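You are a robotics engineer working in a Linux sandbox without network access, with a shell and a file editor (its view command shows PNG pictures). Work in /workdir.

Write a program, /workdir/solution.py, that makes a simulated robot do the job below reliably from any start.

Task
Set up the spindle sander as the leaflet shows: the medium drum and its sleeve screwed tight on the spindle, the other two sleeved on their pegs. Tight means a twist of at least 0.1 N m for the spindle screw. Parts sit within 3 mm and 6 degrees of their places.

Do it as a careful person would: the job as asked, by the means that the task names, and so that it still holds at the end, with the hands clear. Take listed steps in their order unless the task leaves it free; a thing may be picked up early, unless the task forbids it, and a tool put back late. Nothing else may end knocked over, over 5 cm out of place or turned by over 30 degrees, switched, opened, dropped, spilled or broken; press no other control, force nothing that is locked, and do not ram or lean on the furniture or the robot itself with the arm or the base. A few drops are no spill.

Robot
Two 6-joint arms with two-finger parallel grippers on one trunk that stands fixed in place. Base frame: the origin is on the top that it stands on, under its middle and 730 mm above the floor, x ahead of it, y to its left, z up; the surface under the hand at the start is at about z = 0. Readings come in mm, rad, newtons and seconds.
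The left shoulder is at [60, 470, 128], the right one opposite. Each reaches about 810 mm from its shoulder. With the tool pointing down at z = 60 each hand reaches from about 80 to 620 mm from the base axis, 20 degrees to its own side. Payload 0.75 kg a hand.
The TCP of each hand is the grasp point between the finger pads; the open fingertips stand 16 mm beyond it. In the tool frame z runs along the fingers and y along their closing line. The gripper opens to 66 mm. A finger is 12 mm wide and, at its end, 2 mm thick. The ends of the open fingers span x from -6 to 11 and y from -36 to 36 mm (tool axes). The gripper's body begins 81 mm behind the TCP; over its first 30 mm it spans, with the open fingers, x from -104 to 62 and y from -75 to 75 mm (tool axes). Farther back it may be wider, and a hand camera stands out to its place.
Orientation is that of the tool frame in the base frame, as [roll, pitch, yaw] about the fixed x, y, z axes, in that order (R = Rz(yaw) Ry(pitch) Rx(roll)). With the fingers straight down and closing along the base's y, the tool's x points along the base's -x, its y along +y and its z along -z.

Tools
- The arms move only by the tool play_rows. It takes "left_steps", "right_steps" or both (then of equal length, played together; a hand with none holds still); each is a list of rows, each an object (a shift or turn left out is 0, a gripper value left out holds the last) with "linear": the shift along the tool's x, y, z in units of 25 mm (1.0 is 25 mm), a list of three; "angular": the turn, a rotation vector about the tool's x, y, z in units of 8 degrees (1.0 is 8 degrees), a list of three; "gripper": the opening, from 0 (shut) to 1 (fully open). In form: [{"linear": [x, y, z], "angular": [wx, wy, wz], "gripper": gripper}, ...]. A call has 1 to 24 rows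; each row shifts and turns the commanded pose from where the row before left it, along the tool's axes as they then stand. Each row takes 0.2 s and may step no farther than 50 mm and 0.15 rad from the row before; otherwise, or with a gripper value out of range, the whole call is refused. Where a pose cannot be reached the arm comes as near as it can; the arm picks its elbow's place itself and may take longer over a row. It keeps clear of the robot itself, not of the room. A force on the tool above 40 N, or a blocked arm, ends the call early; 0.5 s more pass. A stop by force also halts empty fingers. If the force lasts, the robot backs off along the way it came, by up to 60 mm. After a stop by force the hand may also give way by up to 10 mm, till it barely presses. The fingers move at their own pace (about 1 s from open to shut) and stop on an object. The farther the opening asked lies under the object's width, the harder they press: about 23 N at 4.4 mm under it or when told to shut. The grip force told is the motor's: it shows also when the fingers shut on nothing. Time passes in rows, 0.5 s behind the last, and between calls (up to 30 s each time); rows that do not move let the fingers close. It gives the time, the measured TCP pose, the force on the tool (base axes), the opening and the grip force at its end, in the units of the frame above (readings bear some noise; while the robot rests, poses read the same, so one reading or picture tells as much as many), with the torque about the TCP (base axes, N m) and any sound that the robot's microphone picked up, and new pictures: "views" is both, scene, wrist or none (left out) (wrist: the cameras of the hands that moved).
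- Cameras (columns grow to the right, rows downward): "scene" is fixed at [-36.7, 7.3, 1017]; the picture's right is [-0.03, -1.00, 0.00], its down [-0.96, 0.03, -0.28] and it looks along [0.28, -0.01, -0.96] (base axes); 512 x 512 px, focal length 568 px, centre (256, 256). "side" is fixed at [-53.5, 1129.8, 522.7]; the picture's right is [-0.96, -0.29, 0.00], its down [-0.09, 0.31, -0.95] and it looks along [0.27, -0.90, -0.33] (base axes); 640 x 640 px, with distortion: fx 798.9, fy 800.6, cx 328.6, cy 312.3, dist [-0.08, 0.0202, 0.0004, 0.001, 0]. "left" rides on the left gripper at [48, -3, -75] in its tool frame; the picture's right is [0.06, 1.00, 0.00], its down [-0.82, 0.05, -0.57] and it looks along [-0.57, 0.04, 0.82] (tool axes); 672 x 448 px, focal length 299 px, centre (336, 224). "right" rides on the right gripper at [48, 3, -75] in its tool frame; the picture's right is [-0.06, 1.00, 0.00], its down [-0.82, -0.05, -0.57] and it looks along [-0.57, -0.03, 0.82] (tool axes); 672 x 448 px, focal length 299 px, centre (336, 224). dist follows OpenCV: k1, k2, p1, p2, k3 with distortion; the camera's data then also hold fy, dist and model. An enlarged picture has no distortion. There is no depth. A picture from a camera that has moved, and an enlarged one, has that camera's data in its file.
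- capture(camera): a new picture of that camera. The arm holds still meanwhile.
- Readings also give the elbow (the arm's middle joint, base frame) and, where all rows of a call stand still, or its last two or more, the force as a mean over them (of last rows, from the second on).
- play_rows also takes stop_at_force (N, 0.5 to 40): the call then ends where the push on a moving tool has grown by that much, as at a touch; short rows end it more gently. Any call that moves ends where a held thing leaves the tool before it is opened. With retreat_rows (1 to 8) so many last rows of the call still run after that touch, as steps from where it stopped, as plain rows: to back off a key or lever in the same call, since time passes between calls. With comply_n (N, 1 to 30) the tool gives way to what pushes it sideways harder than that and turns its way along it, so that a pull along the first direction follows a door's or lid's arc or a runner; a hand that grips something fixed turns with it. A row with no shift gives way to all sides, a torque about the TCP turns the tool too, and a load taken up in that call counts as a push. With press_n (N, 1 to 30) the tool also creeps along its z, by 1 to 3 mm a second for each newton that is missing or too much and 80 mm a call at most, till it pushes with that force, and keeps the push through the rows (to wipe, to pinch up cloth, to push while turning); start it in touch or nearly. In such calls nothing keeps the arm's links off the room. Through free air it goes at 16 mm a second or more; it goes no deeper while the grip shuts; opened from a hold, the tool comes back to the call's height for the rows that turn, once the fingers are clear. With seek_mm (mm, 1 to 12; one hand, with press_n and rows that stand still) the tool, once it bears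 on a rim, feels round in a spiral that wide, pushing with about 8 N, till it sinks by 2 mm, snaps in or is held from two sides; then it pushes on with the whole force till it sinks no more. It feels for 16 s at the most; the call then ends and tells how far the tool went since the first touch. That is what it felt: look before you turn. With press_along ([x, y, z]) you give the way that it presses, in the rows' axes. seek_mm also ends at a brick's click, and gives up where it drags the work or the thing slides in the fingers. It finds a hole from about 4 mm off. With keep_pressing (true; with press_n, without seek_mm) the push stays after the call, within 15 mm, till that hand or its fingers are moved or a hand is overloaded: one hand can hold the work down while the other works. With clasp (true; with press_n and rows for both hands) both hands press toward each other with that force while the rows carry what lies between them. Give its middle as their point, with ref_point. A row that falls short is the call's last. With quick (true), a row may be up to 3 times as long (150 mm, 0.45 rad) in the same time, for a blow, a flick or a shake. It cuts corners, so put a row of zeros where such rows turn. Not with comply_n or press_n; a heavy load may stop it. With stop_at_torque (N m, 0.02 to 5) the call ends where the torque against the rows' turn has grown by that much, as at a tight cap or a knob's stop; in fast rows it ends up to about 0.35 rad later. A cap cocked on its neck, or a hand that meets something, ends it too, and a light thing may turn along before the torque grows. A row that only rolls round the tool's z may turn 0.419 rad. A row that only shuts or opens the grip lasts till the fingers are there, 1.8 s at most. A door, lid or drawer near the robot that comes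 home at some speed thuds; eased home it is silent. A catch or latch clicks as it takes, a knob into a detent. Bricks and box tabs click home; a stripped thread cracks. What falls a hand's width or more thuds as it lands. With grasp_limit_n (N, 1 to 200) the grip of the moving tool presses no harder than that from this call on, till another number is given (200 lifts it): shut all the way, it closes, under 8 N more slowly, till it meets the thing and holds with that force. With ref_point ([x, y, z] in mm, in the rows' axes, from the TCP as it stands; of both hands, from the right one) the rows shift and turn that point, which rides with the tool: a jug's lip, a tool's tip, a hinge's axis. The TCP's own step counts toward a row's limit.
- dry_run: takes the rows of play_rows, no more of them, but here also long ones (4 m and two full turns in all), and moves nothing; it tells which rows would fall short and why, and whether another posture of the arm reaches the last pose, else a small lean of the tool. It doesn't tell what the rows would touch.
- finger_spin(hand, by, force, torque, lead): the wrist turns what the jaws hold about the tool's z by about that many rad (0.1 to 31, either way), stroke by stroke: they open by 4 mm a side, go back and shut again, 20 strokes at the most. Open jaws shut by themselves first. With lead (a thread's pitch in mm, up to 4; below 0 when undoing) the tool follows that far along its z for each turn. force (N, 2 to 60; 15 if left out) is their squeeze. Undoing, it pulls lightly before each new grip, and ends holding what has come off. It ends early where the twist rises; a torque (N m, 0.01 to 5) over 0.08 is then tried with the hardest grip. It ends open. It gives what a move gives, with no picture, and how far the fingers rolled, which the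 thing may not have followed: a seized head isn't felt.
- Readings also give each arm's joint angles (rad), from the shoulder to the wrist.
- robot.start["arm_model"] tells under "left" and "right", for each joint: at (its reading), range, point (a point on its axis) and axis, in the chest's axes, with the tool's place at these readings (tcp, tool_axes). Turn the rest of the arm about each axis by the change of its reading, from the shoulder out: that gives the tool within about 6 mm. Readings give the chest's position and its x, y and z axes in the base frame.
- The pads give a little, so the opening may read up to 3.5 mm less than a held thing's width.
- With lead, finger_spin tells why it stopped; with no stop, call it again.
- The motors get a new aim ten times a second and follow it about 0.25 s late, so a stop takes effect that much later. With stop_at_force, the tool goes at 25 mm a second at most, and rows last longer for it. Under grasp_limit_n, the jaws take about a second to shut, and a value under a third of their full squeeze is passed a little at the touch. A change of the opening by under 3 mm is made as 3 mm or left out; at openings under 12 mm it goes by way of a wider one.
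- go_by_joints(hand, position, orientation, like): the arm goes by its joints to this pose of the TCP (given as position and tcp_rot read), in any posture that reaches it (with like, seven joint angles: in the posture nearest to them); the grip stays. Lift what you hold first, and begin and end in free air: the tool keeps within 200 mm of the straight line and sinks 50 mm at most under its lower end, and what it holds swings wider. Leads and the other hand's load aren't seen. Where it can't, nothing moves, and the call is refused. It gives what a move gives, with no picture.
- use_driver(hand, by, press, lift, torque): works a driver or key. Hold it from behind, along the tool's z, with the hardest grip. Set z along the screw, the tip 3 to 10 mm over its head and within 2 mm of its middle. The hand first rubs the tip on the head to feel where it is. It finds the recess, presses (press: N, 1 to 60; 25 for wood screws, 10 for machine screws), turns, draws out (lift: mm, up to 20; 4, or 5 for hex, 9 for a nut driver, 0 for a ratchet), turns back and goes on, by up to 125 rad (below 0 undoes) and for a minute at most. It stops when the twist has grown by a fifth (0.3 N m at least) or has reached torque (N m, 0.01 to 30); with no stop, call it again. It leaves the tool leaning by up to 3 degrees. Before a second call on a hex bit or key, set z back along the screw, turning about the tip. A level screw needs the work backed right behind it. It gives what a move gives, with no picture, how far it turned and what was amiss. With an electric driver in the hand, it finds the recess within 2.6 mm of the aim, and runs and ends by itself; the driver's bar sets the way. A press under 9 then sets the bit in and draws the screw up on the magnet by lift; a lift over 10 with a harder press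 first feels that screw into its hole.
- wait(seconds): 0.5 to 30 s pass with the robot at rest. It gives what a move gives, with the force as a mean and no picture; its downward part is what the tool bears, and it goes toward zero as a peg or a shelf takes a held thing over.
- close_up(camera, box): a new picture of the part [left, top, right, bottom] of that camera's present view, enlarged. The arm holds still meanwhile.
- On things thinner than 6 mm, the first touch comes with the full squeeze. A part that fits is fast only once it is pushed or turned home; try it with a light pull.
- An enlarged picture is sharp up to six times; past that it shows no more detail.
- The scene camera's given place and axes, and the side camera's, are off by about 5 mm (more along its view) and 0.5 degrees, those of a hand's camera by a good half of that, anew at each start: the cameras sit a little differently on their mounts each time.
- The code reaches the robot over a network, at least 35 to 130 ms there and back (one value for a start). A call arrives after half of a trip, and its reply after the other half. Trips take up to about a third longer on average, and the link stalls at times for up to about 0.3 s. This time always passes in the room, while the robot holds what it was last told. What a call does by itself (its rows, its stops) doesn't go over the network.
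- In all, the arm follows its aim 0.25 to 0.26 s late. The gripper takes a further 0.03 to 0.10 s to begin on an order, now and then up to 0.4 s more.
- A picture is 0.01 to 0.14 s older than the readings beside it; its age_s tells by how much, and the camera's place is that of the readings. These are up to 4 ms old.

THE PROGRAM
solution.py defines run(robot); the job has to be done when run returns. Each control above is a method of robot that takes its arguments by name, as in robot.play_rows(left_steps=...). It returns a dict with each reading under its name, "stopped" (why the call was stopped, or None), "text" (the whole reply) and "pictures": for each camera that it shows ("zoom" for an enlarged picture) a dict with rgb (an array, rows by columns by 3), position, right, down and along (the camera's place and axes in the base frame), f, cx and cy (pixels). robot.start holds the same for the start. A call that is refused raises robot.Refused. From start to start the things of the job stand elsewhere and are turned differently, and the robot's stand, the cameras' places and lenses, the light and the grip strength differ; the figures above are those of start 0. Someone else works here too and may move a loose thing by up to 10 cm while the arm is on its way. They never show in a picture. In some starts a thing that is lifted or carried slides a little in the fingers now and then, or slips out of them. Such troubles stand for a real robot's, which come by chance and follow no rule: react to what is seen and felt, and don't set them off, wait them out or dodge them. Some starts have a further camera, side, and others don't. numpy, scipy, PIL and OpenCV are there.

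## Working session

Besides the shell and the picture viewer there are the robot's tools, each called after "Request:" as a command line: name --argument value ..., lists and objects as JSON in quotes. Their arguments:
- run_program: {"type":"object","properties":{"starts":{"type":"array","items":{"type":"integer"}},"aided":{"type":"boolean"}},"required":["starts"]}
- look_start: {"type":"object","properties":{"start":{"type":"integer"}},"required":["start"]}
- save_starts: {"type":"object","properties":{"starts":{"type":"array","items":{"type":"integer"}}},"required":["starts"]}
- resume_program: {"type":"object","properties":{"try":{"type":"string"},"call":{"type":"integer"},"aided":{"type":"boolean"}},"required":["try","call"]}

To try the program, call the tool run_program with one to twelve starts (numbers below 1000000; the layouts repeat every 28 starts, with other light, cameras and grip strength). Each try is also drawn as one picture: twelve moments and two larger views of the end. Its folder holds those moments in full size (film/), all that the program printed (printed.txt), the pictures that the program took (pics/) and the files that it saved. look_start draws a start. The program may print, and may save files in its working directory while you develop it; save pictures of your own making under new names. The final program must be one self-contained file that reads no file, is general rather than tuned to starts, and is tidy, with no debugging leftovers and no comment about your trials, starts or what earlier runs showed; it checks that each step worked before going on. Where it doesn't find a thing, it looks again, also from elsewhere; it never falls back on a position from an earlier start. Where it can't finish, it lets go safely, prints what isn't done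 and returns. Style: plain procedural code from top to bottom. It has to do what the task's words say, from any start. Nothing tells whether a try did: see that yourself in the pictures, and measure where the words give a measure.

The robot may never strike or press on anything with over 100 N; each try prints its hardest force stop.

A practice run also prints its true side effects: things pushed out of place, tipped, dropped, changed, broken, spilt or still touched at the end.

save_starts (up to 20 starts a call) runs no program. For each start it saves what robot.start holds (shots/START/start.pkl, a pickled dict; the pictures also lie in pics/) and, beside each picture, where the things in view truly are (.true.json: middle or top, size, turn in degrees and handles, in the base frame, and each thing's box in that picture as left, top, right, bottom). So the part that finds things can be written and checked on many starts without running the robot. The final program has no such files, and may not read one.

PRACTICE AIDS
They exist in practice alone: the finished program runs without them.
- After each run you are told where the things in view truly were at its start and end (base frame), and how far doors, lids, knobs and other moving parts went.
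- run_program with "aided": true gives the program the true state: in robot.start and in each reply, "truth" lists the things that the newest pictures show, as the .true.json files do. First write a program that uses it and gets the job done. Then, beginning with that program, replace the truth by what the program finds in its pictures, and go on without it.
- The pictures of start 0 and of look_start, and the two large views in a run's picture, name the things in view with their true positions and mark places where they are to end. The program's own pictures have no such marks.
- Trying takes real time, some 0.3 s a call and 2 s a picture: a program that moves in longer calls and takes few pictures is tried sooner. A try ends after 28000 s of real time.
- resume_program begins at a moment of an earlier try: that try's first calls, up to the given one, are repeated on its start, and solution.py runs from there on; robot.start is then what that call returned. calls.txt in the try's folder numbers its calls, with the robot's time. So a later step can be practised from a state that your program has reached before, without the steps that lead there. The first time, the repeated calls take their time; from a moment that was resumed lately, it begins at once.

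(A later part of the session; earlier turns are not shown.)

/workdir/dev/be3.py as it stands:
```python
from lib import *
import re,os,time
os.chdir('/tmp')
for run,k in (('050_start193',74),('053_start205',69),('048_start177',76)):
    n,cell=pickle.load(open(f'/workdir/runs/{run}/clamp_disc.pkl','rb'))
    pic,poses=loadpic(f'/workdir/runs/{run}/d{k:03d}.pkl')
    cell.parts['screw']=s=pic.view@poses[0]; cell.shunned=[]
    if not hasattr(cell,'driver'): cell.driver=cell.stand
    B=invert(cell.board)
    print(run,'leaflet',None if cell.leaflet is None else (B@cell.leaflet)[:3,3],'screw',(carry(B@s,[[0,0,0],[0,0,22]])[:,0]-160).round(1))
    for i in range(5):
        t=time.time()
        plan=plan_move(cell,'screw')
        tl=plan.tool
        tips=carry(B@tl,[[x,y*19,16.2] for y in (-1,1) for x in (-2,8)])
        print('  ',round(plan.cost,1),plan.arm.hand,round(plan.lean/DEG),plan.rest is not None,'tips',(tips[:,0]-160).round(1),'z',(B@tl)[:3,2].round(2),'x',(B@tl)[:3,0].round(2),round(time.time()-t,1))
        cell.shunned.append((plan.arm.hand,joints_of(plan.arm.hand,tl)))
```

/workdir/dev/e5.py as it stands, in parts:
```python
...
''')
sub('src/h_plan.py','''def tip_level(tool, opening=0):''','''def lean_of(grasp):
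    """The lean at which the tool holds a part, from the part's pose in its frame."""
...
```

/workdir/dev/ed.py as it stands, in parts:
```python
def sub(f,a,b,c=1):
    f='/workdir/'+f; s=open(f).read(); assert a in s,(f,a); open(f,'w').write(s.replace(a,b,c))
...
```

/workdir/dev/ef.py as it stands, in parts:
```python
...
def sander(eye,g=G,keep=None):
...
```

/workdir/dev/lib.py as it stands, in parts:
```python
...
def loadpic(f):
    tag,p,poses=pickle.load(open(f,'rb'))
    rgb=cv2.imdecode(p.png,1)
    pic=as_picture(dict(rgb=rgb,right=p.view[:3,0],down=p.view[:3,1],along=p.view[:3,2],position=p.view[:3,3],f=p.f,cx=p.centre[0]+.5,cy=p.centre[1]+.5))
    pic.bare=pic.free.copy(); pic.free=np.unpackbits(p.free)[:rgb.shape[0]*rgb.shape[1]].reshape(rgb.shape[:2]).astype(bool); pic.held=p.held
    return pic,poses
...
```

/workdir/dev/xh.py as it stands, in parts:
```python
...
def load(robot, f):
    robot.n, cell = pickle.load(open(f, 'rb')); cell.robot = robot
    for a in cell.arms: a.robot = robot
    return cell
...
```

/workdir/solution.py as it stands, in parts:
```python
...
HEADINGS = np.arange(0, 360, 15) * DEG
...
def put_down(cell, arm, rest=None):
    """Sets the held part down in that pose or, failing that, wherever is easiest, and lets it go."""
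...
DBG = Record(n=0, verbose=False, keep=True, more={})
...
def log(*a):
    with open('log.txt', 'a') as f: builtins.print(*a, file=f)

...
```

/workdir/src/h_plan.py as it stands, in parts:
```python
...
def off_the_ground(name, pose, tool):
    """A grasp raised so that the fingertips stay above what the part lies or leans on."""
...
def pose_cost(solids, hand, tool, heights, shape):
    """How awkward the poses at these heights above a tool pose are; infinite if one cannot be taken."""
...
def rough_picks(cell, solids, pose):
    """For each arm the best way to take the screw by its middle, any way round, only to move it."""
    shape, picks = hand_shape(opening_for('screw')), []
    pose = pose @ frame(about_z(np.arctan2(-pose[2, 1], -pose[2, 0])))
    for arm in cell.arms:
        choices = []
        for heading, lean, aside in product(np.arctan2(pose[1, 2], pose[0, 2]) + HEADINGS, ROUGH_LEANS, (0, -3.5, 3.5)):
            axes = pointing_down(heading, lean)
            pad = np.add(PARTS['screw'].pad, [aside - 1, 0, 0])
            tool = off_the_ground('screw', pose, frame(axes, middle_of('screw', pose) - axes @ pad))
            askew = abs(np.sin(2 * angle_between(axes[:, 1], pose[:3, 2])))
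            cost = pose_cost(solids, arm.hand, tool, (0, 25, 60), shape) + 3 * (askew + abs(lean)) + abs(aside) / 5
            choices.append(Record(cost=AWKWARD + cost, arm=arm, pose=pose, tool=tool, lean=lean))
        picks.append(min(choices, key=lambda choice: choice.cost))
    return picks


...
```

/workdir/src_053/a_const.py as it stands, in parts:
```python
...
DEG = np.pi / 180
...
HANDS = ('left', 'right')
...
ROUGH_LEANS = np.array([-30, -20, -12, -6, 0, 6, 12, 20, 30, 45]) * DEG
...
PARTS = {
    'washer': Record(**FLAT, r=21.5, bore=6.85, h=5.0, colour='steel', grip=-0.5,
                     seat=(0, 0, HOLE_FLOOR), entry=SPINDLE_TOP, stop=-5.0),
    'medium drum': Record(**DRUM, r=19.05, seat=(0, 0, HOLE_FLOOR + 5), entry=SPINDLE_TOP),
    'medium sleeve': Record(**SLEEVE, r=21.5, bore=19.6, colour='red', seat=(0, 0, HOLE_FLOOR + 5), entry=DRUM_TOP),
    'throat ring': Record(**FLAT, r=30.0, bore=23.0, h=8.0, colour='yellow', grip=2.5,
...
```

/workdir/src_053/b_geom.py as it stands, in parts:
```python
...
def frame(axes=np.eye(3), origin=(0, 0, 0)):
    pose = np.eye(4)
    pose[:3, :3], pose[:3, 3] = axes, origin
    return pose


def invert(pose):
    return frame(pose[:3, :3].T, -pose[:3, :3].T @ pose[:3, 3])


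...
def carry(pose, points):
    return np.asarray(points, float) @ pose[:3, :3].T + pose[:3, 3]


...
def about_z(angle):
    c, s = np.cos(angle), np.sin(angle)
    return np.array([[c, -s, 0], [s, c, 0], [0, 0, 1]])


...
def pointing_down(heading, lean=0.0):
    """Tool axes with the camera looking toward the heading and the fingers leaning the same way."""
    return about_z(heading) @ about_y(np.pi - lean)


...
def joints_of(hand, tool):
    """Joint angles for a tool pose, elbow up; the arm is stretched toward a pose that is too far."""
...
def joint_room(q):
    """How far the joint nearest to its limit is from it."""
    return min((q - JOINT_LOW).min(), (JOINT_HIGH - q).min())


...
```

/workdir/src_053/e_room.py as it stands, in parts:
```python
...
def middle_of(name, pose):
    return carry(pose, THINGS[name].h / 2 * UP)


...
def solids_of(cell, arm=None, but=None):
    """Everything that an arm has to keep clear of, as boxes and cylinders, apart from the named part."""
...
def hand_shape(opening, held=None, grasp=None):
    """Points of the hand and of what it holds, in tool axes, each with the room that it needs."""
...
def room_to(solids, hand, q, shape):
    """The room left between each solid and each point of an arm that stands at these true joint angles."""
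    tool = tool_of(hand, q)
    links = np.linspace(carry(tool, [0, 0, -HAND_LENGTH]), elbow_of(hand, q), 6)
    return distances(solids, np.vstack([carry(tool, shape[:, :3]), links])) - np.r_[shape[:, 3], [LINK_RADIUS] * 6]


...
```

```bash
cd /workdir && cat > dev/be4.py <<'E'
from lib import *
import re,os,time
os.chdir('/tmp')
for run,k in (('050_start193',74),):
    n,cell=pickle.load(open(f'/workdir/runs/{run}/clamp_disc.pkl','rb'))
    pic,poses=loadpic(f'/workdir/runs/{run}/d{k:03d}.pkl')
    cell.parts['screw']=pose=pic.view@poses[0]; cell.shunned=[]
    if not hasattr(cell,'driver'): cell.driver=cell.stand
    B=invert(cell.board); solids=solids_of(cell,but='screw'); shape=hand_shape(34)
    pose = pose @ frame(about_z(np.arctan2(-pose[2, 1], -pose[2, 0])))
    out=[]
    for hand in HANDS:
      for hd,lean,aside in product(np.arange(0,360,5),ROUGH_LEANS,(0,-3.5,3.5)):
        heading=np.arctan2(pose[1, 2], pose[0, 2])+hd*DEG
        axes = pointing_down(heading, lean)
        pad = np.add(PARTS['screw'].pad, [aside - 1, 0, 0])
        tool = off_the_ground('screw', pose, frame(axes, middle_of('screw', pose) - axes @ pad))
        c=pose_cost(solids, hand, tool, (0, 25, 60), shape)
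        if c<np.inf:
            q=joints_of(hand,tool); g=room_to(solids,hand,q,shape).min(1)
            tips=carry(B@tool,[[x,y*19,16.2] for y in (-1,1) for x in (-2,8)])
            out.append((round(c,1),hand,hd,round(lean/DEG),aside,(tips[:,0]-160).round(1),round(joint_room(q),2),[(i,round(x,1)) for i,x in enumerate(g) if x<12 and i]))
    for o in sorted(out,key=lambda o:o[0])[:16]: print(o)
    print(cell.sander[:3,3],cell.sander[:3,0])
E
cd dev && python3 be4.py | sed 's/np.float64//g; s/np.int64//g; s/array//g'
```

```text
((21.7), 'right', (105), -12, -3.5, ([ 3.7, 13.4, 10.8, 20.4]), (0.16), [(1, (-2.6)), (30, (2.8))])
((24.8), 'right', (95), -12, 0, ([ 3.6, 13.4,  4.1, 13.9]), (0.15), [(1, (-3.3)), (30, (5.1))])
((25.9), 'right', (110), -12, -3.5, ([ 2.1, 11.6, 12.5, 21.9]), (0.18), [(1, (-2.6)), (30, (3.2))])
((27.8), 'right', (100), -12, 0, ([ 2. , 11.7,  5.8, 15.5]), (0.16), [(1, (-3.3)), (30, (4.5))])
((29.2), 'right', (80), -20, -3.5, ([12.4, 21.6,  3.1, 12.2]), (0.16), [(1, (-3.7)), (30, (-0.8))])
((30.3), 'right', (115), -12, -3.5, ([ 0.6,  9.7, 14.1, 23.2]), (0.19), [(1, (-2.6)), (28, (9.3)), (30, (4.1))])
((32.2), 'right', (105), -12, 0, ([ 0.4, 10. ,  7.5, 17.1]), (0.18), [(1, (-3.3)), (30, (3.3))])
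((33.5), 'right', (95), -12, 3.5, ([ 0.2, 10. ,  0.7, 10.5]), (0.16), [(1, (-3.6)), (30, (6.1))])
((36.5), 'right', (110), -12, 0, ([-1.1,  8.3,  9.2, 18.6]), (0.19), [(1, (-3.3)), (30, (4.1))])
((37.5), 'right', (120), -12, -3.5, ([-0.9,  7.9, 15.6, 24.4]), (0.13), [(1, (-2.6)), (28, (0.7)), (30, (3.8))])
((37.7), 'right', (100), -12, 3.5, ([-1.4,  8.3,  2.4, 12.1]), (0.18), [(1, (-3.6)), (30, (6.1))])
((40.8), 'right', (115), -12, 0, ([-2.6,  6.5, 10.9, 20. ]), (0.21), [(1, (-3.3)), (28, (8.7)), (30, (5.4))])
((42.1), 'right', (105), -12, 3.5, ([-3. ,  6.6,  4.1, 13.7]), (0.2), [(1, (-3.6)), (30, (5.2))])
((46.8), 'right', (125), -12, -3.5, ([-2.3,  6.1, 17.1, 25.5]), (0.03), [(1, (-2.6)), (28, (-1.0)), (30, (5.2))])
((51.0), 'right', (120), -12, 0, ([-4. ,  4.8, 12.5, 21.3]), (0.13), [(1, (-4.0)), (28, (-0.4)), (30, (5.1))])
((53.2), 'right', (260), 20, -3.5, ([ 5.8, -3.3, 15.2,  6.1]), (0.16), [(1, (-3.9)), (30, (-3.1))])
[236.29 -72.99  80.78] [-0.33  0.94 -0.  ]
```

```bash
cd /workdir && sed -e 's/(0, 25, 60)/(0, 20, 40)/; s/(0,-3.5,3.5)/(0,-3.5,-5)/' dev/be4.py > dev/be5.py && cd dev && python3 be5.py | sed 's/np.float64//g; s/np.int64//g; s/array//g'; cat ../src/b_geom.py; cd ..; python3 tab.py 2>/dev/null | grep -i screw | head -40
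```

```text
((8.8), 'right', (95), -12, -5, ([ 8.5, 18.3,  9. , 18.8]), (0.12), [(1, (0.0)), (30, (3.6))])
((10.9), 'right', (95), -12, -3.5, ([ 7. , 16.8,  7.5, 17.3]), (0.13), [(1, (-1.5)), (30, (3.9))])
((12.0), 'right', (100), -12, -5, ([ 6.8, 16.6, 10.6, 20.4]), (0.14), [(1, (-2.1)), (30, (3.4))])
((15.9), 'right', (100), -12, -3.5, ([ 5.4, 15.1,  9.2, 18.9]), (0.15), [(1, (-2.6)), (30, (3.5))])
((15.9), 'right', (105), -12, -5, ([ 5.2, 14.8, 12.3, 21.9]), (0.15), [(1, (-2.3)), (30, (2.9))])
((20.6), 'right', (110), -12, -5, ([ 3.6, 13. , 13.9, 23.3]), (0.17), [(1, (-2.3)), (30, (3.1))])
((20.7), 'right', (105), -12, -3.5, ([ 3.7, 13.4, 10.8, 20.4]), (0.16), [(1, (-2.6)), (30, (2.8))])
((22.3), 'right', (95), -12, 0, ([ 3.6, 13.4,  4.1, 13.9]), (0.15), [(1, (-3.3)), (30, (5.1))])
((25.3), 'right', (110), -12, -3.5, ([ 2.1, 11.6, 12.5, 21.9]), (0.18), [(1, (-2.6)), (30, (3.2))])
((25.4), 'right', (80), -20, -5, ([13.8, 22.9,  4.5, 13.6]), (0.15), [(1, (-3.1)), (30, (-1.7))])
((25.4), 'right', (115), -12, -5, ([ 2. , 11.1, 15.4, 24.6]), (0.18), [(1, (-2.3)), (28, (9.6)), (30, (3.8))])
((25.7), 'right', (75), -20, -5, ([15.4, 24.2,  2.8, 11.7]), (0.11), [(1, (-3.1)), (30, (2.3))])
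((26.7), 'right', (90), -12, 0, ([ 5.3, 15. ,  2.5, 12.2]), (0.12), [(1, (-3.3)), (30, (5.3))])
((27.0), 'right', (100), -12, 0, ([ 2. , 11.7,  5.8, 15.5]), (0.16), [(1, (-3.3)), (30, (4.5))])
((28.9), 'right', (80), -20, -3.5, ([12.4, 21.6,  3.1, 12.2]), (0.16), [(1, (-3.7)), (30, (-0.8))])
((30.0), 'right', (115), -12, -3.5, ([ 0.6,  9.7, 14.1, 23.2]), (0.19), [(1, (-2.6)), (28, (9.3)), (30, (4.1))])
[236.29 -72.99  80.78] [-0.33  0.94 -0.  ]


# ---------------------------------------------------------------- poses and kinematics

def turn(vector):
    return cv2.Rodrigues(np.asarray(vector, float))[0]


def turn_vector(matrix):
    return Rotation.from_matrix(matrix).as_rotvec()


def frame(axes=np.eye(3), origin=(0, 0, 0)):
    pose = np.eye(4)
    pose[:3, :3], pose[:3, 3] = axes, origin
    return pose


def invert(pose):
    return frame(pose[:3, :3].T, -pose[:3, :3].T @ pose[:3, 3])


def nudge(step):
    """The pose of a small shift and turn, given as six numbers."""
    return frame(turn(step[3:6]), step[:3])


def shifted(pose, shift):
    return frame(pose[:3, :3], pose[:3, 3] + shift)


def carry(pose, points):
    return np.asarray(points, float) @ pose[:3, :3].T + pose[:3, 3]


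def unit(vector):
    return vector / (np.linalg.norm(vector, axis=-1, keepdims=True) + 1e-12)


def angle_between(a, b):
    return np.arccos(np.clip(unit(a) @ unit(b), -1, 1))


def swing(a, b):
    """The shortest turn that takes direction a to direction b."""
    return turn(unit(np.cross(a, b) + [1e-9, 0, 0]) * angle_between(a, b))


def about_z(angle):
    c, s = np.cos(angle), np.sin(angle)
    return np.array([[c, -s, 0], [s, c, 0], [0, 0, 1]])


def about_y(angle):
    c, s = np.cos(angle), np.sin(angle)
    return np.array([[c, 0, s], [0, 1, 0], [-s, 0, c]])


def pointing_down(heading, lean=0.0):
    """Tool axes with the camera looking toward the heading and the fingers leaning the same way."""
    return about_z(heading) @ about_y(np.pi - lean)


def elbow_of(hand, q):
    return SHOULDER[hand] + about_z(-SIDE[hand] * q[0]) @ about_y(q[1] + ELBOW_BEND) @ (UPPER_ARM * UP)


def tool_of(hand, q):
    s = -SIDE[hand]
    forearm = about_z(s * q[0]) @ about_y(q[1] + q[2])
    axes = forearm @ about_z(s * q[3]) @ about_y(q[4]) @ about_z(s * q[5])
    return frame(axes, elbow_of(hand, q) + FOREARM * forearm[:, 2] + HAND_LENGTH * axes[:, 2])


def joints_of(hand, tool):
    """Joint angles for a tool pose, elbow up; the arm is stretched toward a pose that is too far."""
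    s = -SIDE[hand]
    wrist = tool[:3, 3] - HAND_LENGTH * tool[:3, 2] - SHOULDER[hand]
    span = np.clip(np.linalg.norm(wrist), 50, UPPER_ARM + FOREARM - 1e-6)
    heading = np.arctan2(wrist[1], wrist[0])
    upper = np.arctan2(np.hypot(wrist[0], wrist[1]), wrist[2]) - np.arccos(
        (UPPER_ARM ** 2 + span ** 2 - FOREARM ** 2) / (2 * UPPER_ARM * span))
    bend = np.arccos((span ** 2 - UPPER_ARM ** 2 - FOREARM ** 2) / (2 * UPPER_ARM * FOREARM))
    m = (about_z(heading) @ about_y(upper + bend)).T @ tool[:3, :3]
    return np.array([s * heading, upper - ELBOW_BEND, bend + ELBOW_BEND, s * np.arctan2(m[1, 2], m[0, 2]),
                     np.arccos(np.clip(m[2, 2], -1, 1)), s * np.arctan2(m[2, 1], -m[2, 0])])


def wrist_reach(q):
    """How far the wrist is from the shoulder's upright axis, near which the arm cannot follow a straight way."""
    return UPPER_ARM * np.sin(q[1] + ELBOW_BEND) + FOREARM * np.sin(q[1] + q[2])


def joint_room(q):
    """How far the joint nearest to its limit is from it."""
    return min((q - JOINT_LOW).min(), (JOINT_HIGH - q).min())


def heading_from(hand, point):
    return np.arctan2(point[1] - SHOULDER[hand][1], point[0] - SHOULDER[hand][0])
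```

```bash
cd /workdir && python3 - <<'E'
import sys; sys.path.insert(0,'dev')
from ed import sub
sub('src/h_plan.py', """    pose = pose @ frame(about_z(np.arctan2(-pose[2, 1], -pose[2, 0])))
    for arm in cell.arms:
        choices = []
        for heading, lean, aside in product(np.arctan2(pose[1, 2], pose[0, 2]) + HEADINGS, ROUGH_LEANS, (0, -3.5, 3.5)):
""", """    pose = pose @ frame(about_z(np.arctan2(-pose[2, 1], -pose[2, 0])))
    headings = np.r_[np.arctan2(pose[1, 2], pose[0, 2]) + HEADINGS, np.arctan2(*cell.board[1::-1, 0]) + HEADINGS[::6]]
    for arm in cell.arms:
        choices = []
        for heading, lean, aside in product(headings, ROUGH_LEANS, (0, -4, 4)):
""")
sub('src/h_plan.py', "cost = pose_cost(solids, arm.hand, tool, (0, 25, 60), shape) + 3 * (askew", "cost = pose_cost(solids, arm.hand, tool, (0, 20, 40), shape) + 3 * (askew")
E
cat build.py; cat > dev/xs.py <<'E'


class Done(Exception): pass
def fit_on(cell, arm, name, seat):
    log('PICKED', DBG.t); print('PICKED', DBG.t)
    put_down(cell, arm)
    raise Done()
_run = run
_dev_start = dev_start
def dev_start(cell, steps):
    cell, steps = _dev_start(cell, steps)
    return cell, ['screw']
def run(robot):
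    try: _run(robot)
    except Done: pass
E
(cd dev && python3 be3.py); echo "RESUME=None" > dev/res.py; python3 build.py dev/res.py dev/xh.py dev/xs.py; tail -20 solution.py
```

```text
# usage: build.py final | build.py [extra files]  -> solution.py
import sys,glob
src=''.join(open(f).read() for f in sorted(glob.glob('/workdir/src/*.py')))
if sys.argv[1:]==['final']:
    src=''.join(l for l in src.splitlines(True) if '#DBG' not in l)
else:
    src=src.replace('ready = any(','ready = cell.mapped or any(')
    src+=open('/workdir/dev/dbg.py').read()+''.join('\n\n'+open(f).read() for f in sys.argv[1:])
compile(src,'solution.py','exec')
open('/workdir/solution.py','w').write(src); print(len(src.splitlines()),'lines')
050_start193 leaflet [202.24   7.54 -11.15] screw [7.2 8.8]
   25.5 right -12 True tips [ 7.8 17.5  7.8 17.5] z [ 0.21 -0.   -0.98] x [ 0.98 -0.    0.21] 3.1
   27.5 right -12 True tips [ 7.8 17.5  7.8 17.5] z [ 0.21 -0.   -0.98] x [ 0.98 -0.    0.21] 3.1
   33.5 right -12 True tips [ 7.8 17.5  7.8 17.5] z [ 0.21 -0.   -0.98] x [ 0.98 -0.    0.21] 3.3
   43.5 right -12 True tips [ 7.8 17.5  7.8 17.5] z [ 0.21 -0.   -0.98] x [ 0.98 -0.    0.21] 3.2
   47.1 right -20 True tips [14.5 23.4  2.  10.8] z [ 0.32 -0.11 -0.94] x [ 0.89 -0.31  0.34] 2.6
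053_start205 leaflet [194.1   59.35 -15.75] screw [ 3.2 17.4]
   18.7 left 0 True tips [19.9  9.9 19.9  9.9] z [ 0.  0. -1.] x [-1.  0. -0.] 5.2
   19.6 left -12 True tips [19.1  9.3 19.1  9.3] z [-0.21  0.   -0.98] x [-0.98 -0.    0.21] 4.8
   19.7 left 12 True tips [20.4 10.6 20.4 10.6] z [ 0.21 -0.   -0.98] x [-0.98 -0.   -0.21] 4.8
   20.7 left 0 True tips [ 8.5 18.5 11.3 21.3] z [-0. -0. -1.] x [ 1.    0.07 -0.  ] 4.8
   20.7 left 0 True tips [19.9  9.9 19.9  9.9] z [ 0.  0. -1.] x [-1.  0. -0.] 4.7
048_start177 leaflet [193.58  56.76 -11.52] screw [ 1.6 15.6]
   18.9 left 0 True tips [18.2  8.2 18.2  8.2] z [ 0. -0. -1.] x [-1.  0. -0.] 5.5
   19.9 left -12 True tips [17.4  7.6 17.4  7.6] z [-0.21  0.   -0.98] x [-0.98 -0.    0.21] 4.8
   20.1 left 12 True tips [18.7  8.9 18.7  8.9] z [ 0.21 -0.   -0.98] x [-0.98 -0.   -0.21] 5.1
   20.9 left 0 True tips [18.2  8.2 18.2  8.2] z [ 0. -0. -1.] x [-1.  0. -0.] 5.3
   21.6 left 0 True tips [ 8.2 18.2  8.2 18.2] z [-0.  0. -1.] x [ 1. -0. -0.] 4.7
2648 lines
    return cell, steps
if RESUME:
    def new_cell(robot): return Record(robot=robot, arms=[])




class Done(Exception): pass
def fit_on(cell, arm, name, seat):
    log('PICKED', DBG.t); print('PICKED', DBG.t)
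    put_down(cell, arm)
    raise Done()
_run = run
_dev_start = dev_start
def dev_start(cell, steps):
    cell, steps = _dev_start(cell, steps)
    return cell, ['screw']
def run(robot):
    try: _run(robot)
    except Done: pass
```

Request:
run_program --starts '[137,193,177,205,25,9]'

```text
start 137: the program ran to its end; ended at 294 s after 126 calls; force stops 0; side effects: none; picture: runs/054_start137/film.png
truly, at the start (base frame, mm): spindle sander middle [221.0, -29.0, 82.0], turned 109.0 degrees; bottom washer middle [393.0, 198.0, 23.0], turned -91.0 degrees; medium rubber drum middle [378.0, 380.0, 47.0], turned -150.0 degrees; medium sanding sleeve middle [505.0, 363.0, 47.0], turned 26.0 degrees; small rubber drum middle [432.0, -78.0, 47.0], turned -48.0 degrees; small sanding sleeve middle [570.0, -266.0, 15.0], turned -92.0 degrees; large rubber drum middle [445.0, 59.0, 47.0], turned 90.0 degrees; large sanding sleeve middle [419.0, -174.0, 47.0], turned -177.0 degrees; throat ring middle [390.0, 283.0, 26.0], turned -91.0 degrees; clamp disc middle [331.0, -294.0, 17.0], turned -101.0 degrees; spindle screw middle [522.0, -60.0, 4.0], turned 24.0 degrees; spindle sander board middle [355.0, 9.0, 12.0], turned -91.0 degrees; electric cross screwdriver middle [448.0, -333.0, 171.0], turned -91.0 degrees; way bar (green end pushed in: it drives in; red: o middle [443.0, -333.0, 120.0], slid to 5.0 (shut -5.0, open 5.0); electric cross screwdriver shaft middle [448.0, -333.0, 67.0], turned to -0.0 degrees (shut 0.0, open 360.0); tool block middle [449.0, -333.0, 47.0], turned -91.0 degrees
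truly, at the end (base frame, mm): spindle sander middle [221.0, -29.0, 82.0], turned 109.0 degrees; bottom washer middle [393.0, 198.0, 23.0], turned -91.0 degrees; medium rubber drum middle [378.0, 380.0, 47.0], turned -150.0 degrees; medium sanding sleeve middle [505.0, 363.0, 47.0], turned 26.0 degrees; small rubber drum middle [432.0, -78.0, 47.0], turned -48.0 degrees; small sanding sleeve middle [570.0, -266.0, 15.0], turned -92.0 degrees; large rubber drum middle [445.0, 59.0, 47.0], turned 90.0 degrees; large sanding sleeve middle [419.0, -174.0, 47.0], turned -177.0 degrees; throat ring middle [390.0, 283.0, 26.0], turned -91.0 degrees; spindle screw middle [228.0, -252.0, 16.0], turned -91.0 degrees; way bar (green end pushed in: it drives in; red: o middle [443.0, -333.0, 120.0], slid to 5.0 (shut -5.0, open 5.0); electric cross screwdriver middle [448.0, -333.0, 171.0], turned -91.0 degrees; tool block middle [449.0, -333.0, 47.0], turned -91.0 degrees; spindle sander board middle [355.0, 9.0, 12.0], turned -91.0 degrees
truly, parts that move: way bar (green end pushed in: it drives in; red: o slides from -5 (shut) to 5 (open) mm: 5 at the start, 5 to 5 on the way, 5 at the end; electric cross screwdriver shaft turns from 0 (shut) to 360 (open) degrees: -0 at the start, -0.1 to 0.1 on the way, -0.1 at the end
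The screw slipped out of the fingers.
PICKED 283.1

start 193: the program ran to its end; ended at 217 s after 90 calls; force stops 0; side effects: none; picture: runs/054_start193/film.png
truly, at the start (base frame, mm): spindle sander middle [221.0, -29.0, 82.0], turned 109.0 degrees; bottom washer middle [393.0, 198.0, 23.0], turned -91.0 degrees; medium rubber drum middle [378.0, 380.0, 47.0], turned -150.0 degrees; medium sanding sleeve middle [505.0, 363.0, 47.0], turned 26.0 degrees; small rubber drum middle [432.0, -78.0, 47.0], turned -48.0 degrees; small sanding sleeve middle [570.0, -266.0, 15.0], turned -92.0 degrees; large rubber drum middle [445.0, 59.0, 47.0], turned 90.0 degrees; large sanding sleeve middle [419.0, -174.0, 47.0], turned -177.0 degrees; throat ring middle [390.0, 283.0, 26.0], turned -91.0 degrees; clamp disc middle [331.0, -294.0, 17.0], turned -101.0 degrees; spindle screw middle [522.0, -60.0, 4.0], turned 24.0 degrees; spindle sander board middle [355.0, 9.0, 12.0], turned -91.0 degrees; electric cross screwdriver middle [448.0, -333.0, 171.0], turned -91.0 degrees; way bar (green end pushed in: it drives in; red: o middle [443.0, -333.0, 120.0], slid to 5.0 (shut -5.0, open 5.0); electric cross screwdriver shaft middle [448.0, -333.0, 67.0], turned to -0.0 degrees (shut 0.0, open 360.0); spindle sander leaflet middle [651.0, 6.0, 133.0], turned -94.0 degrees
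truly, at the end (base frame, mm): spindle sander middle [221.0, -29.0, 82.0], turned 109.0 degrees; bottom washer middle [393.0, 198.0, 23.0], turned -91.0 degrees; medium rubber drum middle [378.0, 380.0, 47.0], turned -150.0 degrees; medium sanding sleeve middle [505.0, 363.0, 47.0], turned 26.0 degrees; small rubber drum middle [432.0, -78.0, 47.0], turned -48.0 degrees; small sanding sleeve middle [570.0, -266.0, 15.0], turned -92.0 degrees; large rubber drum middle [445.0, 59.0, 47.0], turned 90.0 degrees; large sanding sleeve middle [419.0, -174.0, 47.0], turned -177.0 degrees; throat ring middle [390.0, 283.0, 26.0], turned -91.0 degrees; clamp disc middle [331.0, -294.0, 17.0], turned -101.0 degrees; spindle screw middle [232.0, -250.0, 16.0], turned -91.0 degrees; way bar (green end pushed in: it drives in; red: o middle [443.0, -333.0, 120.0], slid to 5.0 (shut -5.0, open 5.0); electric cross screwdriver shaft middle [448.0, -333.0, 67.0], turned to -0.2 degrees (shut 0.0, open 360.0); electric cross screwdriver middle [448.0, -333.0, 171.0], turned -91.0 degrees; tool block middle [449.0, -333.0, 47.0], turned -91.0 degrees; spindle sander board middle [355.0, 9.0, 12.0], turned -91.0 degrees
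truly, parts that move: way bar (green end pushed in: it drives in; red: o slides from -5 (shut) to 5 (open) mm: 5 at the start, 5 to 5 on the way, 5 at the end; electric cross screwdriver shaft turns from 0 (shut) to 360 (open) degrees: -0 at the start, -0.3 to -0 on the way, -0.2 at the end
PICKED 202.1

start 177: the program ran to its end; ended at 361 s after 143 calls; force stops 0; side effects: none; picture: runs/054_start177/film.png
truly, at the start (base frame, mm): spindle sander middle [298.0, 33.0, 82.0], turned -90.0 degrees; bottom washer middle [373.0, 225.0, 23.0], turned -90.0 degrees; medium rubber drum middle [320.0, 384.0, 47.0], turned -97.0 degrees; medium sanding sleeve middle [425.0, 48.0, 47.0], turned 174.0 degrees; small rubber drum middle [140.0, -46.0, 13.0], turned 90.0 degrees; small sanding sleeve middle [262.0, -213.0, 47.0], turned -69.0 degrees; large rubber drum middle [444.0, -79.0, 47.0], turned -54.0 degrees; large sanding sleeve middle [466.0, -174.0, 47.0], turned 158.0 degrees; throat ring middle [368.0, 310.0, 26.0], turned -90.0 degrees; clamp disc middle [344.0, -157.0, 17.0], turned 177.0 degrees; spindle screw middle [508.0, 350.0, 4.0], turned -69.0 degrees; electric cross screwdriver middle [437.0, -305.0, 171.0], turned -90.0 degrees; way bar (green end pushed in: it drives in; red: o middle [432.0, -305.0, 120.0], slid to 5.0 (shut -5.0, open 5.0); tool block middle [438.0, -305.0, 47.0], turned -90.0 degrees; spindle sander board middle [338.0, 35.0, 12.0], turned -90.0 degrees; spindle sander leaflet middle [626.0, 92.0, 133.0], turned -90.0 degrees
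truly, at the end (base frame, mm): spindle sander middle [298.0, 32.0, 82.0], turned -90.0 degrees; bottom washer middle [373.0, 225.0, 23.0], turned -90.0 degrees; medium rubber drum middle [320.0, 384.0, 47.0], turned -97.0 degrees; medium sanding sleeve middle [425.0, 48.0, 47.0], turned 174.0 degrees; small rubber drum middle [140.0, -46.0, 13.0], turned 90.0 degrees; small sanding sleeve middle [262.0, -213.0, 47.0], turned -69.0 degrees; large rubber drum middle [444.0, -79.0, 47.0], turned -54.0 degrees; large sanding sleeve middle [466.0, -174.0, 47.0], turned 158.0 degrees; throat ring middle [368.0, 310.0, 26.0], turned -90.0 degrees; clamp disc middle [344.0, -157.0, 17.0], turned 177.0 degrees; spindle screw middle [460.0, 157.0, 16.0], turned 29.0 degrees; spindle sander leaflet middle [626.0, 92.0, 133.0], turned -90.0 degrees; spindle sander board middle [338.0, 35.0, 12.0], turned -90.0 degrees; electric cross screwdriver middle [437.0, -305.0, 171.0], turned -90.0 degrees; way bar (green end pushed in: it drives in; red: o middle [432.0, -305.0, 120.0], slid to 5.0 (shut -5.0, open 5.0); tool block middle [438.0, -305.0, 47.0], turned -90.0 degrees
truly, parts that move: way bar (green end pushed in: it drives in; red: o slides from -5 (shut) to 5 (open) mm: 5 at the start, 5 to 5 on the way, 5 at the end; electric cross screwdriver shaft turns from 0 (shut) to 360 (open) degrees: -0 at the start, -0 to 0.1 on the way, 0.1 at the end
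The screw slipped out of the fingers.
PICKED 348.1

start 205: the program ran to its end; ended at 222 s after 101 calls; force stops 0; side effects: none; picture: runs/054_start205/film.png
truly, at the start (base frame, mm): spindle sander middle [298.0, 33.0, 82.0], turned -90.0 degrees; bottom washer middle [373.0, 225.0, 23.0], turned -90.0 degrees; medium rubber drum middle [320.0, 384.0, 47.0], turned -97.0 degrees; medium sanding sleeve middle [425.0, 48.0, 47.0], turned 174.0 degrees; small rubber drum middle [140.0, -46.0, 13.0], turned 90.0 degrees; small sanding sleeve middle [262.0, -213.0, 47.0], turned -69.0 degrees; large rubber drum middle [444.0, -79.0, 47.0], turned -54.0 degrees; large sanding sleeve middle [466.0, -174.0, 47.0], turned 158.0 degrees; throat ring middle [368.0, 310.0, 26.0], turned -90.0 degrees; clamp disc middle [344.0, -157.0, 17.0], turned 177.0 degrees; spindle screw middle [508.0, 350.0, 4.0], turned -69.0 degrees; electric cross screwdriver middle [437.0, -305.0, 171.0], turned -90.0 degrees; way bar (green end pushed in: it drives in; red: o middle [432.0, -305.0, 120.0], slid to 5.0 (shut -5.0, open 5.0); tool block middle [438.0, -305.0, 47.0], turned -90.0 degrees
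truly, at the end (base frame, mm): spindle sander middle [298.0, 32.0, 82.0], turned -90.0 degrees; bottom washer middle [373.0, 225.0, 23.0], turned -90.0 degrees; medium rubber drum middle [320.0, 384.0, 47.0], turned -97.0 degrees; medium sanding sleeve middle [425.0, 48.0, 47.0], turned 174.0 degrees; small rubber drum middle [140.0, -46.0, 13.0], turned 90.0 degrees; small sanding sleeve middle [262.0, -213.0, 47.0], turned -69.0 degrees; large rubber drum middle [444.0, -79.0, 47.0], turned -54.0 degrees; large sanding sleeve middle [466.0, -174.0, 47.0], turned 158.0 degrees; throat ring middle [368.0, 310.0, 26.0], turned -90.0 degrees; clamp disc middle [344.0, -157.0, 17.0], turned 177.0 degrees; spindle screw middle [459.0, 156.0, 16.0], turned 1.0 degrees; spindle sander leaflet middle [626.0, 92.0, 133.0], turned -90.0 degrees; spindle sander board middle [338.0, 35.0, 12.0], turned -90.0 degrees; electric cross screwdriver middle [437.0, -305.0, 171.0], turned -90.0 degrees; way bar (green end pushed in: it drives in; red: o middle [432.0, -305.0, 120.0], slid to 5.0 (shut -5.0, open 5.0); electric cross screwdriver shaft middle [438.0, -305.0, 67.0], turned to 0.1 degrees (shut 0.0, open 360.0)
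truly, parts that move: way bar (green end pushed in: it drives in; red: o slides from -5 (shut) to 5 (open) mm: 5 at the start, 5 to 5 on the way, 5 at the end; electric cross screwdriver shaft turns from 0 (shut) to 360 (open) degrees: -0 at the start, -0 to 0.1 on the way, 0.1 at the end
The screw slipped out of the fingers.
PICKED 199.4

start 25: the program ran to its end; ended at 221 s after 89 calls; force stops 0; side effects: none; picture: runs/054_start25/film.png
truly, at the start (base frame, mm): spindle sander middle [221.0, -29.0, 82.0], turned 109.0 degrees; bottom washer middle [393.0, 198.0, 23.0], turned -91.0 degrees; medium rubber drum middle [378.0, 380.0, 47.0], turned -150.0 degrees; medium sanding sleeve middle [505.0, 363.0, 47.0], turned 26.0 degrees; small rubber drum middle [432.0, -78.0, 47.0], turned -48.0 degrees; small sanding sleeve middle [570.0, -266.0, 15.0], turned -92.0 degrees; large rubber drum middle [445.0, 59.0, 47.0], turned 90.0 degrees; large sanding sleeve middle [419.0, -175.0, 47.0], turned -177.0 degrees; throat ring middle [390.0, 283.0, 26.0], turned -91.0 degrees; clamp disc middle [331.0, -294.0, 17.0], turned -101.0 degrees; spindle screw middle [522.0, -60.0, 4.0], turned 24.0 degrees; spindle sander board middle [355.0, 9.0, 12.0], turned -91.0 degrees; electric cross screwdriver middle [448.0, -333.0, 171.0], turned -91.0 degrees; way bar (green end pushed in: it drives in; red: o middle [443.0, -333.0, 120.0], slid to 5.0 (shut -5.0, open 5.0); electric cross screwdriver shaft middle [448.0, -333.0, 67.0], turned to -0.0 degrees (shut 0.0, open 360.0); tool block middle [449.0, -333.0, 47.0], turned -91.0 degrees
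truly, at the end (base frame, mm): spindle sander middle [221.0, -29.0, 82.0], turned 109.0 degrees; bottom washer middle [393.0, 198.0, 23.0], turned -91.0 degrees; medium rubber drum middle [378.0, 380.0, 47.0], turned -150.0 degrees; medium sanding sleeve middle [505.0, 363.0, 47.0], turned 26.0 degrees; small rubber drum middle [432.0, -78.0, 47.0], turned -48.0 degrees; small sanding sleeve middle [570.0, -266.0, 15.0], turned -92.0 degrees; large rubber drum middle [445.0, 59.0, 47.0], turned 90.0 degrees; large sanding sleeve middle [419.0, -175.0, 47.0], turned -177.0 degrees; throat ring middle [390.0, 283.0, 26.0], turned -91.0 degrees; clamp disc middle [331.0, -294.0, 17.0], turned -101.0 degrees; spindle screw middle [230.0, -252.0, 16.0], turned -91.0 degrees; way bar (green end pushed in: it drives in; red: o middle [443.0, -333.0, 120.0], slid to 5.0 (shut -5.0, open 5.0); electric cross screwdriver middle [448.0, -333.0, 171.0], turned -91.0 degrees; tool block middle [449.0, -333.0, 47.0], turned -91.0 degrees; spindle sander board middle [355.0, 9.0, 12.0], turned -91.0 degrees
truly, parts that move: way bar (green end pushed in: it drives in; red: o slides from -5 (shut) to 5 (open) mm: 5 at the start, 5 to 5 on the way, 5 at the end; electric cross screwdriver shaft turns from 0 (shut) to 360 (open) degrees: -0 at the start, -0.2 to -0 on the way, -0.2 at the end
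PICKED 207.9

start 9: the program ran to its end; ended at 1885 s after 509 calls; force stops 0; side effects: none; picture: runs/054_start9/film.png
truly, at the start (base frame, mm): spindle sander middle [298.0, 33.0, 82.0], turned -90.0 degrees; bottom washer middle [373.0, 225.0, 23.0], turned -90.0 degrees; medium rubber drum middle [320.0, 384.0, 47.0], turned -97.0 degrees; medium sanding sleeve middle [425.0, 48.0, 47.0], turned 174.0 degrees; small rubber drum middle [140.0, -46.0, 13.0], turned 90.0 degrees; small sanding sleeve middle [262.0, -213.0, 47.0], turned -69.0 degrees; large rubber drum middle [444.0, -79.0, 47.0], turned -54.0 degrees; large sanding sleeve middle [466.0, -174.0, 47.0], turned 158.0 degrees; throat ring middle [368.0, 310.0, 26.0], turned -90.0 degrees; clamp disc middle [344.0, -157.0, 17.0], turned 177.0 degrees; spindle screw middle [508.0, 350.0, 4.0], turned -69.0 degrees; electric cross screwdriver middle [437.0, -305.0, 171.0], turned -90.0 degrees; way bar (green end pushed in: it drives in; red: o middle [432.0, -305.0, 120.0], slid to 5.0 (shut -5.0, open 5.0); electric cross screwdriver shaft middle [438.0, -305.0, 67.0], turned to -0.0 degrees (shut 0.0, open 360.0); tool block middle [438.0, -305.0, 47.0], turned -90.0 degrees
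truly, at the end (base frame, mm): spindle sander middle [298.0, 33.0, 82.0], turned -90.0 degrees; bottom washer middle [373.0, 225.0, 23.0], turned -90.0 degrees; medium rubber drum middle [320.0, 384.0, 47.0], turned -97.0 degrees; medium sanding sleeve middle [425.0, 48.0, 47.0], turned 174.0 degrees; small rubber drum middle [140.0, -46.0, 13.0], turned 90.0 degrees; small sanding sleeve middle [262.0, -213.0, 47.0], turned -69.0 degrees; large rubber drum middle [444.0, -79.0, 47.0], turned -54.0 degrees; large sanding sleeve middle [466.0, -174.0, 47.0], turned 158.0 degrees; throat ring middle [368.0, 310.0, 26.0], turned -90.0 degrees; clamp disc middle [344.0, -157.0, 17.0], turned 177.0 degrees; spindle screw middle [502.0, 344.0, 4.0], turned 174.0 degrees; electric cross screwdriver middle [437.0, -305.0, 171.0], turned -90.0 degrees; way bar (green end pushed in: it drives in; red: o middle [432.0, -305.0, 120.0], slid to 5.0 (shut -5.0, open 5.0); electric cross screwdriver shaft middle [438.0, -305.0, 67.0], turned to -0.0 degrees (shut 0.0, open 360.0); tool block middle [438.0, -305.0, 47.0], turned -90.0 degrees
truly, parts that move: way bar (green end pushed in: it drives in; red: o slides from -5 (shut) to 5 (open) mm: 5 at the start, 5 to 5 on the way, 5 at the end; electric cross screwdriver shaft turns from 0 (shut) to 360 (open) degrees: -0 at the start, -0 to -0 on the way, -0 at the end
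Not done: screw
```

```bash
cd /workdir; for r in 9 177; do echo "#### $r"; sed -n '/===== screw 0/,$p' runs/054_start$r/log.txt | cut -c1-125 | grep -v "travel\|  sander\|pick miss\|shifts\|   sink\|^survey\|^sander" | head -90; done
```

```text
#### 9
===== screw 0 94.4
plan screw 17.5 left 0 94.4 [  0.49   0.86   0.15 450.42 364.92  14.87]
  part screw 11 0.58 [508.48 349.82   3.25] [-0.37  1.56 -1.39] [0.65 0.75 0.16] [0.58 0.54]
  over 12 [0.53 0.06 0.05]
  part screw 13 0.69 [513.39 349.07  -2.28] [ 8.04 -0.19 -6.93] [0.64 0.76 0.14] [0.63 0.69]
  part screw 14 0.7 [512.52 348.43  -0.06] [-0.87 -0.64  2.23] [0.67 0.73 0.14] [0.62 0.7 ]
  at grasp [-0.65 -0.76 -2.9 ] [-0.1 -0.2  8.9] 130.3
  width -11.0 25.7
shun left
===== screw 1 135.8
plan screw 18.5 left -12 135.8 [  0.     0.99   0.15 456.36 363.33  14.87]
  part screw 15 0.51 [500.98 342.03   3.57] [-6.27 -8.78 -1.08] [0.58 0.8  0.14] [0.51 0.54]
  over 16 [0.5  0.13 0.08]
plan screw 22.9 left 12 141.2 [  0.     0.99   0.15 456.95 303.34  14.87]
  part screw 17 0.68 [503.77 342.63   9.1 ] [ 1.07 -0.35  4.46] [0.15 0.98 0.16] [0.67 0.68]
  over 18 [0.25 0.03 0.03]
===== screw 2 161.6
  scores screw [ 21. 256. 160.  86.  15.] [ 20. 291.  79. 168. 100.] [ 20. 496. 341.  17.  15.]
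plan screw 4.4 left -62 180.9 
  part screw 19 0.28 [264.32 167.19  88.7 ] [7.86 6.78 3.05] [ 0.99 -0.03  0.14] [0.12 0.28]
  over 20 [0.11 0.08 0.01]
===== screw 3 211.9
  scores screw [ 21. 271.  97.  85.  15.] [ 20. 291.  79. 168. 100.] [ 20. 496. 341.  17.  15.]
plan screw 4.2 left -46 234.8 
  part screw 21 0.25 [271.84  96.19  86.64] [ 1.16 -0.86  1.5 ] [0.39 0.91 0.15] [0.25 0.24]
  over 22 [0.14 0.14 0.14]
===== screw 4 261.7
  scores screw [ 20. 291.  79. 168. 100.] [ 19. 496. 341.  17.  15.] [ 18. 368. 130.  85.  15.]
  post screw 24 0.44 [ 1.49 -1.43 -0.41] [0.44 0.27 0.25 0.25 0.2 ] True
plan screw 2.5 left -50 314.9 
  part screw 25 0.76 [298.    77.44 166.52] [ 6.8  -1.91 -1.95] [-0.26  0.03  0.96] [0.4  0.76]
plan screw 4.2 left -42 325.4 
  part screw 26 0.66 [297.65  79.83 164.41] [-0.36  2.39 -2.11] [0.09 0.02 1.  ] [0.66]
  over 27 [0.49 0.3  0.04]
  part screw 28 0.76 [299.74  78.31 160.88] [ 1.73  0.86 -5.64] [0.02 0.03 1.  ] [0.76]
  part screw 29 0.75 [300.76  77.74 156.5 ] [ 1.02 -0.57 -4.38] [0.2  0.08 0.98] [0.59 0.75]
  at grasp [-1.84 -2.66  1.17] [-4.2  2.8 -0.8] 378.1
  width -11.0 26.2
shun left
===== screw 5 381.9
plan screw 2.5 left -50 381.9 
  part screw 30 0.78 [301.65  79.47 166.52] [ 4.01 -0.6  -1.96] [0.11 0.2  0.97] [0.57 0.78]
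  part screw 31 0.78 [299.53  79.94 159.67] [ 1.9  -0.14 -8.81] [0.14 0.26 0.96] [0.48 0.78]
  part screw 32 0.51 [304.02  85.46 154.96] [ 4.49  5.53 -4.71] [0.04 0.07 1.  ] [0.39 0.51]
shun left
===== screw 6 414.5
plan screw 3.2 left -50 414.5 
  part screw 33 0.73 [297.65  80.94 166.21] [-4.    1.47 -0.31] [-0.08  0.14  0.99] [0.73]
  part screw 34 0.76 [297.98  78.43 160.37] [-3.67 -1.04 -6.15] [-0.14  0.14  0.98] [0.76]
  part screw 35 0.54 [296.45  78.24 162.27] [-1.53 -0.2   1.9 ] [-0.45 -0.03  0.89] [0.42 0.54]
shun left
===== screw 7 450.0
plan screw 2.9 right -50 450.0 
  part screw 36 0.58 [300.04  75.16 148.5 ] [  2.39  -5.78 -17.7 ] [ 0.   -0.04  1.  ] [0.58]
  over 37 [0.55 0.32 0.12]
plan screw 2.5 left -50 467.2 
  part screw 38 0.78 [298.89  82.93 165.13] [-0.25 10.56 -3.29] [0.13 0.17 0.98] [0.25 0.78]
plan screw 3.0 right -50 497.8 
  part screw 39 0.53 [296.38  76.8  152.31] [ -2.51  -6.13 -12.83] [0.16 0.12 0.98] [0.53]
  over 40 [0.56 0.3  0.21]
plan screw 2.5 left -50 530.8 
  part screw 41 0.55 [299.76  81.29 149.47] [  3.68   3.52 -18.99] [ 0. -0.  1.] [0.55]
  over 42 [0.36 0.18 0.1 ]
plan screw 2.6 left -50 564.4 
  part screw 43 0.78 [297.63  81.35 165.94] [-3.11 -4.89 -2.57] [-0.22  0.02  0.98] [0.52 0.78]
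  part screw 44 0.76 [297.96  78.89 159.91] [-2.77 -7.35 -8.6 ] [-0.26  0.05  0.97] [0.4  0.76]
  part screw 45 0.39 [295.24  78.31 157.41] [-2.72 -0.58 -2.5 ] [-0.34  0.08  0.94] [0.39]
shun left
===== screw 8 628.0
plan screw 3.8 left -54 628.0 
  part screw 46 0.75 [298.75  81.27 165.81] [ 1.13 -0.09 -0.13] [0.12 0.08 0.99] [0.75]
  part screw 47 0.76 [300.92  80.02 161.05] [ 3.3  -1.33 -4.89] [0.08 0.11 0.99] [0.47 0.76]
  part screw 48 0.58 [306.4   82.07 156.21] [ 5.48  2.05 -4.84] [0.02 0.01 1.  ] [0.38 0.58]
  at grasp [-1.28 -1.94  1.11] [0.  0.1 1. ] 666.6
  width -11.0 25.7
shun left
===== screw 9 671.8
plan screw 2.6 right -50 671.8 
  part screw 49 0.8 [297.86  76.4  164.55] [-0.89 -4.87 -1.26] [-0.12 -0.14  0.98] [0.48 0.8 ]
plan screw 2.7 left -46 688.8 
  part screw 50 0.73 [299.66  81.04 166.42] [1.8  4.64 1.87] [0.14 0.02 0.99] [0.41 0.73]
plan screw 2.9 right -50 719.7 
  part screw 51 0.76 [298.47  75.97 165.82] [-1.19 -5.06 -0.6 ] [-0.13 -0.15  0.98] [0.76]
plan screw 2.7 left -46 751.3 
  part screw 52 0.75 [300.49  80.97 167.97] [2.02 5.   2.15] [0.05 0.01 1.  ] [0.46 0.75]
plan screw 2.8 left -50 784.9 
  part screw 53 0.8 [299.3   79.69 165.5 ] [-1.19 -1.28 -2.47] [-0.12  0.08  0.99] [0.8]
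  part screw 54 0.73 [298.06  78.91 159.29] [-2.43 -2.06 -8.68] [-0.14  0.21  0.97] [0.73]
  part screw 55 0.39 [296.58  80.47 154.91] [-1.48  1.56 -4.37] [-0.2   0.23  0.95] [0.39]
shun left
#### 177
===== screw 0 88.2
plan screw 17.7 left 0 88.2 [  0.49   0.86   0.15 455.51 362.48  14.87]
  part screw 11 0.69 [509.64 348.39   4.51] [-1.72  0.56 -0.13] [0.65 0.75 0.14] [0.69 0.66]
  over 12 [0.58 0.08 0.06]
  part screw 13 0.58 [510.87 347.56   4.55] [ 0.22  0.87 -0.09] [0.63 0.76 0.15] [0.68 0.58]
  part screw 14 0.53 [512.4  347.68  -0.3 ] [ 1.52  0.12 -4.85] [0.65 0.74 0.16] [0.51 0.53]
shun left
===== screw 1 117.6
plan screw 19.7 left 12 117.6 [  0.49   0.86   0.15 455.41 302.48  14.87]
  part screw 15 0.59 [518.9  348.84  -8.39] [  8.42   0.86 -13.03] [0.64 0.76 0.15] [0.59 0.41]
  over 16 [0.46 0.07 0.05]
  part screw 17 0.62 [512.38 348.34   2.92] [ 3.2  -0.08 -1.72] [0.64 0.75 0.15] [0.62 0.61]
  part screw 18 0.54 [510.52 347.48   5.34] [-1.85 -0.85  2.42] [0.67 0.73 0.15] [0.54 0.52]
shun left
===== screw 2 145.2
plan screw 18.6 left -12 145.2 [  0.     0.99   0.15 461.44 360.89  14.87]
  part screw 19 0.86 [510.08 347.47   4.09] [-0.54 -0.33 -0.55] [0.64 0.75 0.15] [0.82 0.86]
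  part screw 20 0.78 [511.81 346.99   4.62] [-0.09 -0.99 -0.02] [0.64 0.75 0.15] [0.77 0.78]
  part screw 21 0.73 [511.19 347.61   4.24] [-0.62  0.62 -0.38] [0.64 0.76 0.15] [0.73 0.72]
  at grasp [-0.13 -0.16  0.07] [ 1.5 -0.7  0.6] 172.8
  width -1.9 33.1
STOP 175.8 left stopped in row 4 (left hand): the held thing left the tool; the commanded pose is now the measured one
shun left
===== screw 3 179.6
  scores screw [ 66. 491. 347.  17.  15.] [ 23. 491. 345.  24. 100.] [  15.  496.  347.   20. -100.]
plan screw 6.7 left -62 185.8 
  part screw 22 0.51 [491.55 349.99  11.45] [ 0.09  2.67 -5.19] [ 0.99 -0.04  0.14] [0.48 0.51]
  over 23 [0.43 0.33 0.19]
  part screw 24 0.42 [496.23 349.46  18.53] [4.77 2.14 1.89] [0.99 0.02 0.14] [0.54 0.42]
shun left
===== screw 4 233.6
plan screw 8.9 left -62 233.6 
  part screw 25 0.45 [492.59 349.42  13.73] [-0.54 -0.4  -2.92] [ 0.99 -0.04  0.14] [0.45 0.45]
  over 26 [0.43 0.32 0.2 ]
  part screw 27 0.47 [497.51 349.79  20.72] [ 4.38 -0.03  4.08] [0.99 0.01 0.15] [0.42 0.47]
shun left
===== screw 5 255.1
plan screw 9.3 left 105 255.1 [  0.     0.99   0.15 461.44 360.89  14.87]
  part screw 28 0.81 [493.56 348.72  16.28] [ 1.6   0.26 -0.36] [0.99 0.   0.14] [0.73 0.81]
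  part screw 29 0.73 [492.01 348.96  15.76] [-1.43  0.07 -0.88] [ 0.99 -0.    0.14] [0.73 0.73]
  part screw 30 0.69 [492.27 348.95  15.86] [ 0.27 -0.    0.09] [ 0.99 -0.01  0.13] [0.69 0.69]
  at grasp [ 1.68 -0.64 -0.08] [1.4 0.1 1.4] 289.6
  width -1.6 33.5
  held screw 31 0.85 [1.85 0.74 1.24] [ 1.96  0.11 -0.  ] y 0.01
put down screw [461.44 360.89  14.87] [0.   0.99 0.15] 1.04496345084512
===== screw 6 309.0
plan screw 2.3 left -50 309.0 
  part screw 32 0.8 [461.82 372.8   13.36] [ 0.56 -3.83 -3.29] [0.01 0.99 0.16] [0.8  0.79]
  part screw 33 0.8 [461.29 373.6   15.19] [ 0.15  0.87 -1.46] [0.01 0.99 0.17] [0.78 0.8 ]
  part screw 34 0.85 [461.45 373.62  15.87] [0.16 0.02 0.68] [0.01 0.99 0.16] [0.85 0.85]
  at grasp [ 0.5  -0.92  0.5 ] [0.4 0.3 1.1] 343.7
  width -1.5 33.2
  held screw 35 0.9 [-0.04 -0.52 -0.25] [-1.62 -1.02 -0.  ] y 0.09
PICKED 348.1
  held screw 36 0.93 [ 0.07 -0.04 -0.02] [-0.09 -0.19 -0.  ] y 0.08
put down screw [461.08 140.89  14.87] [0.   0.99 0.15] 1.1917534091425956
```

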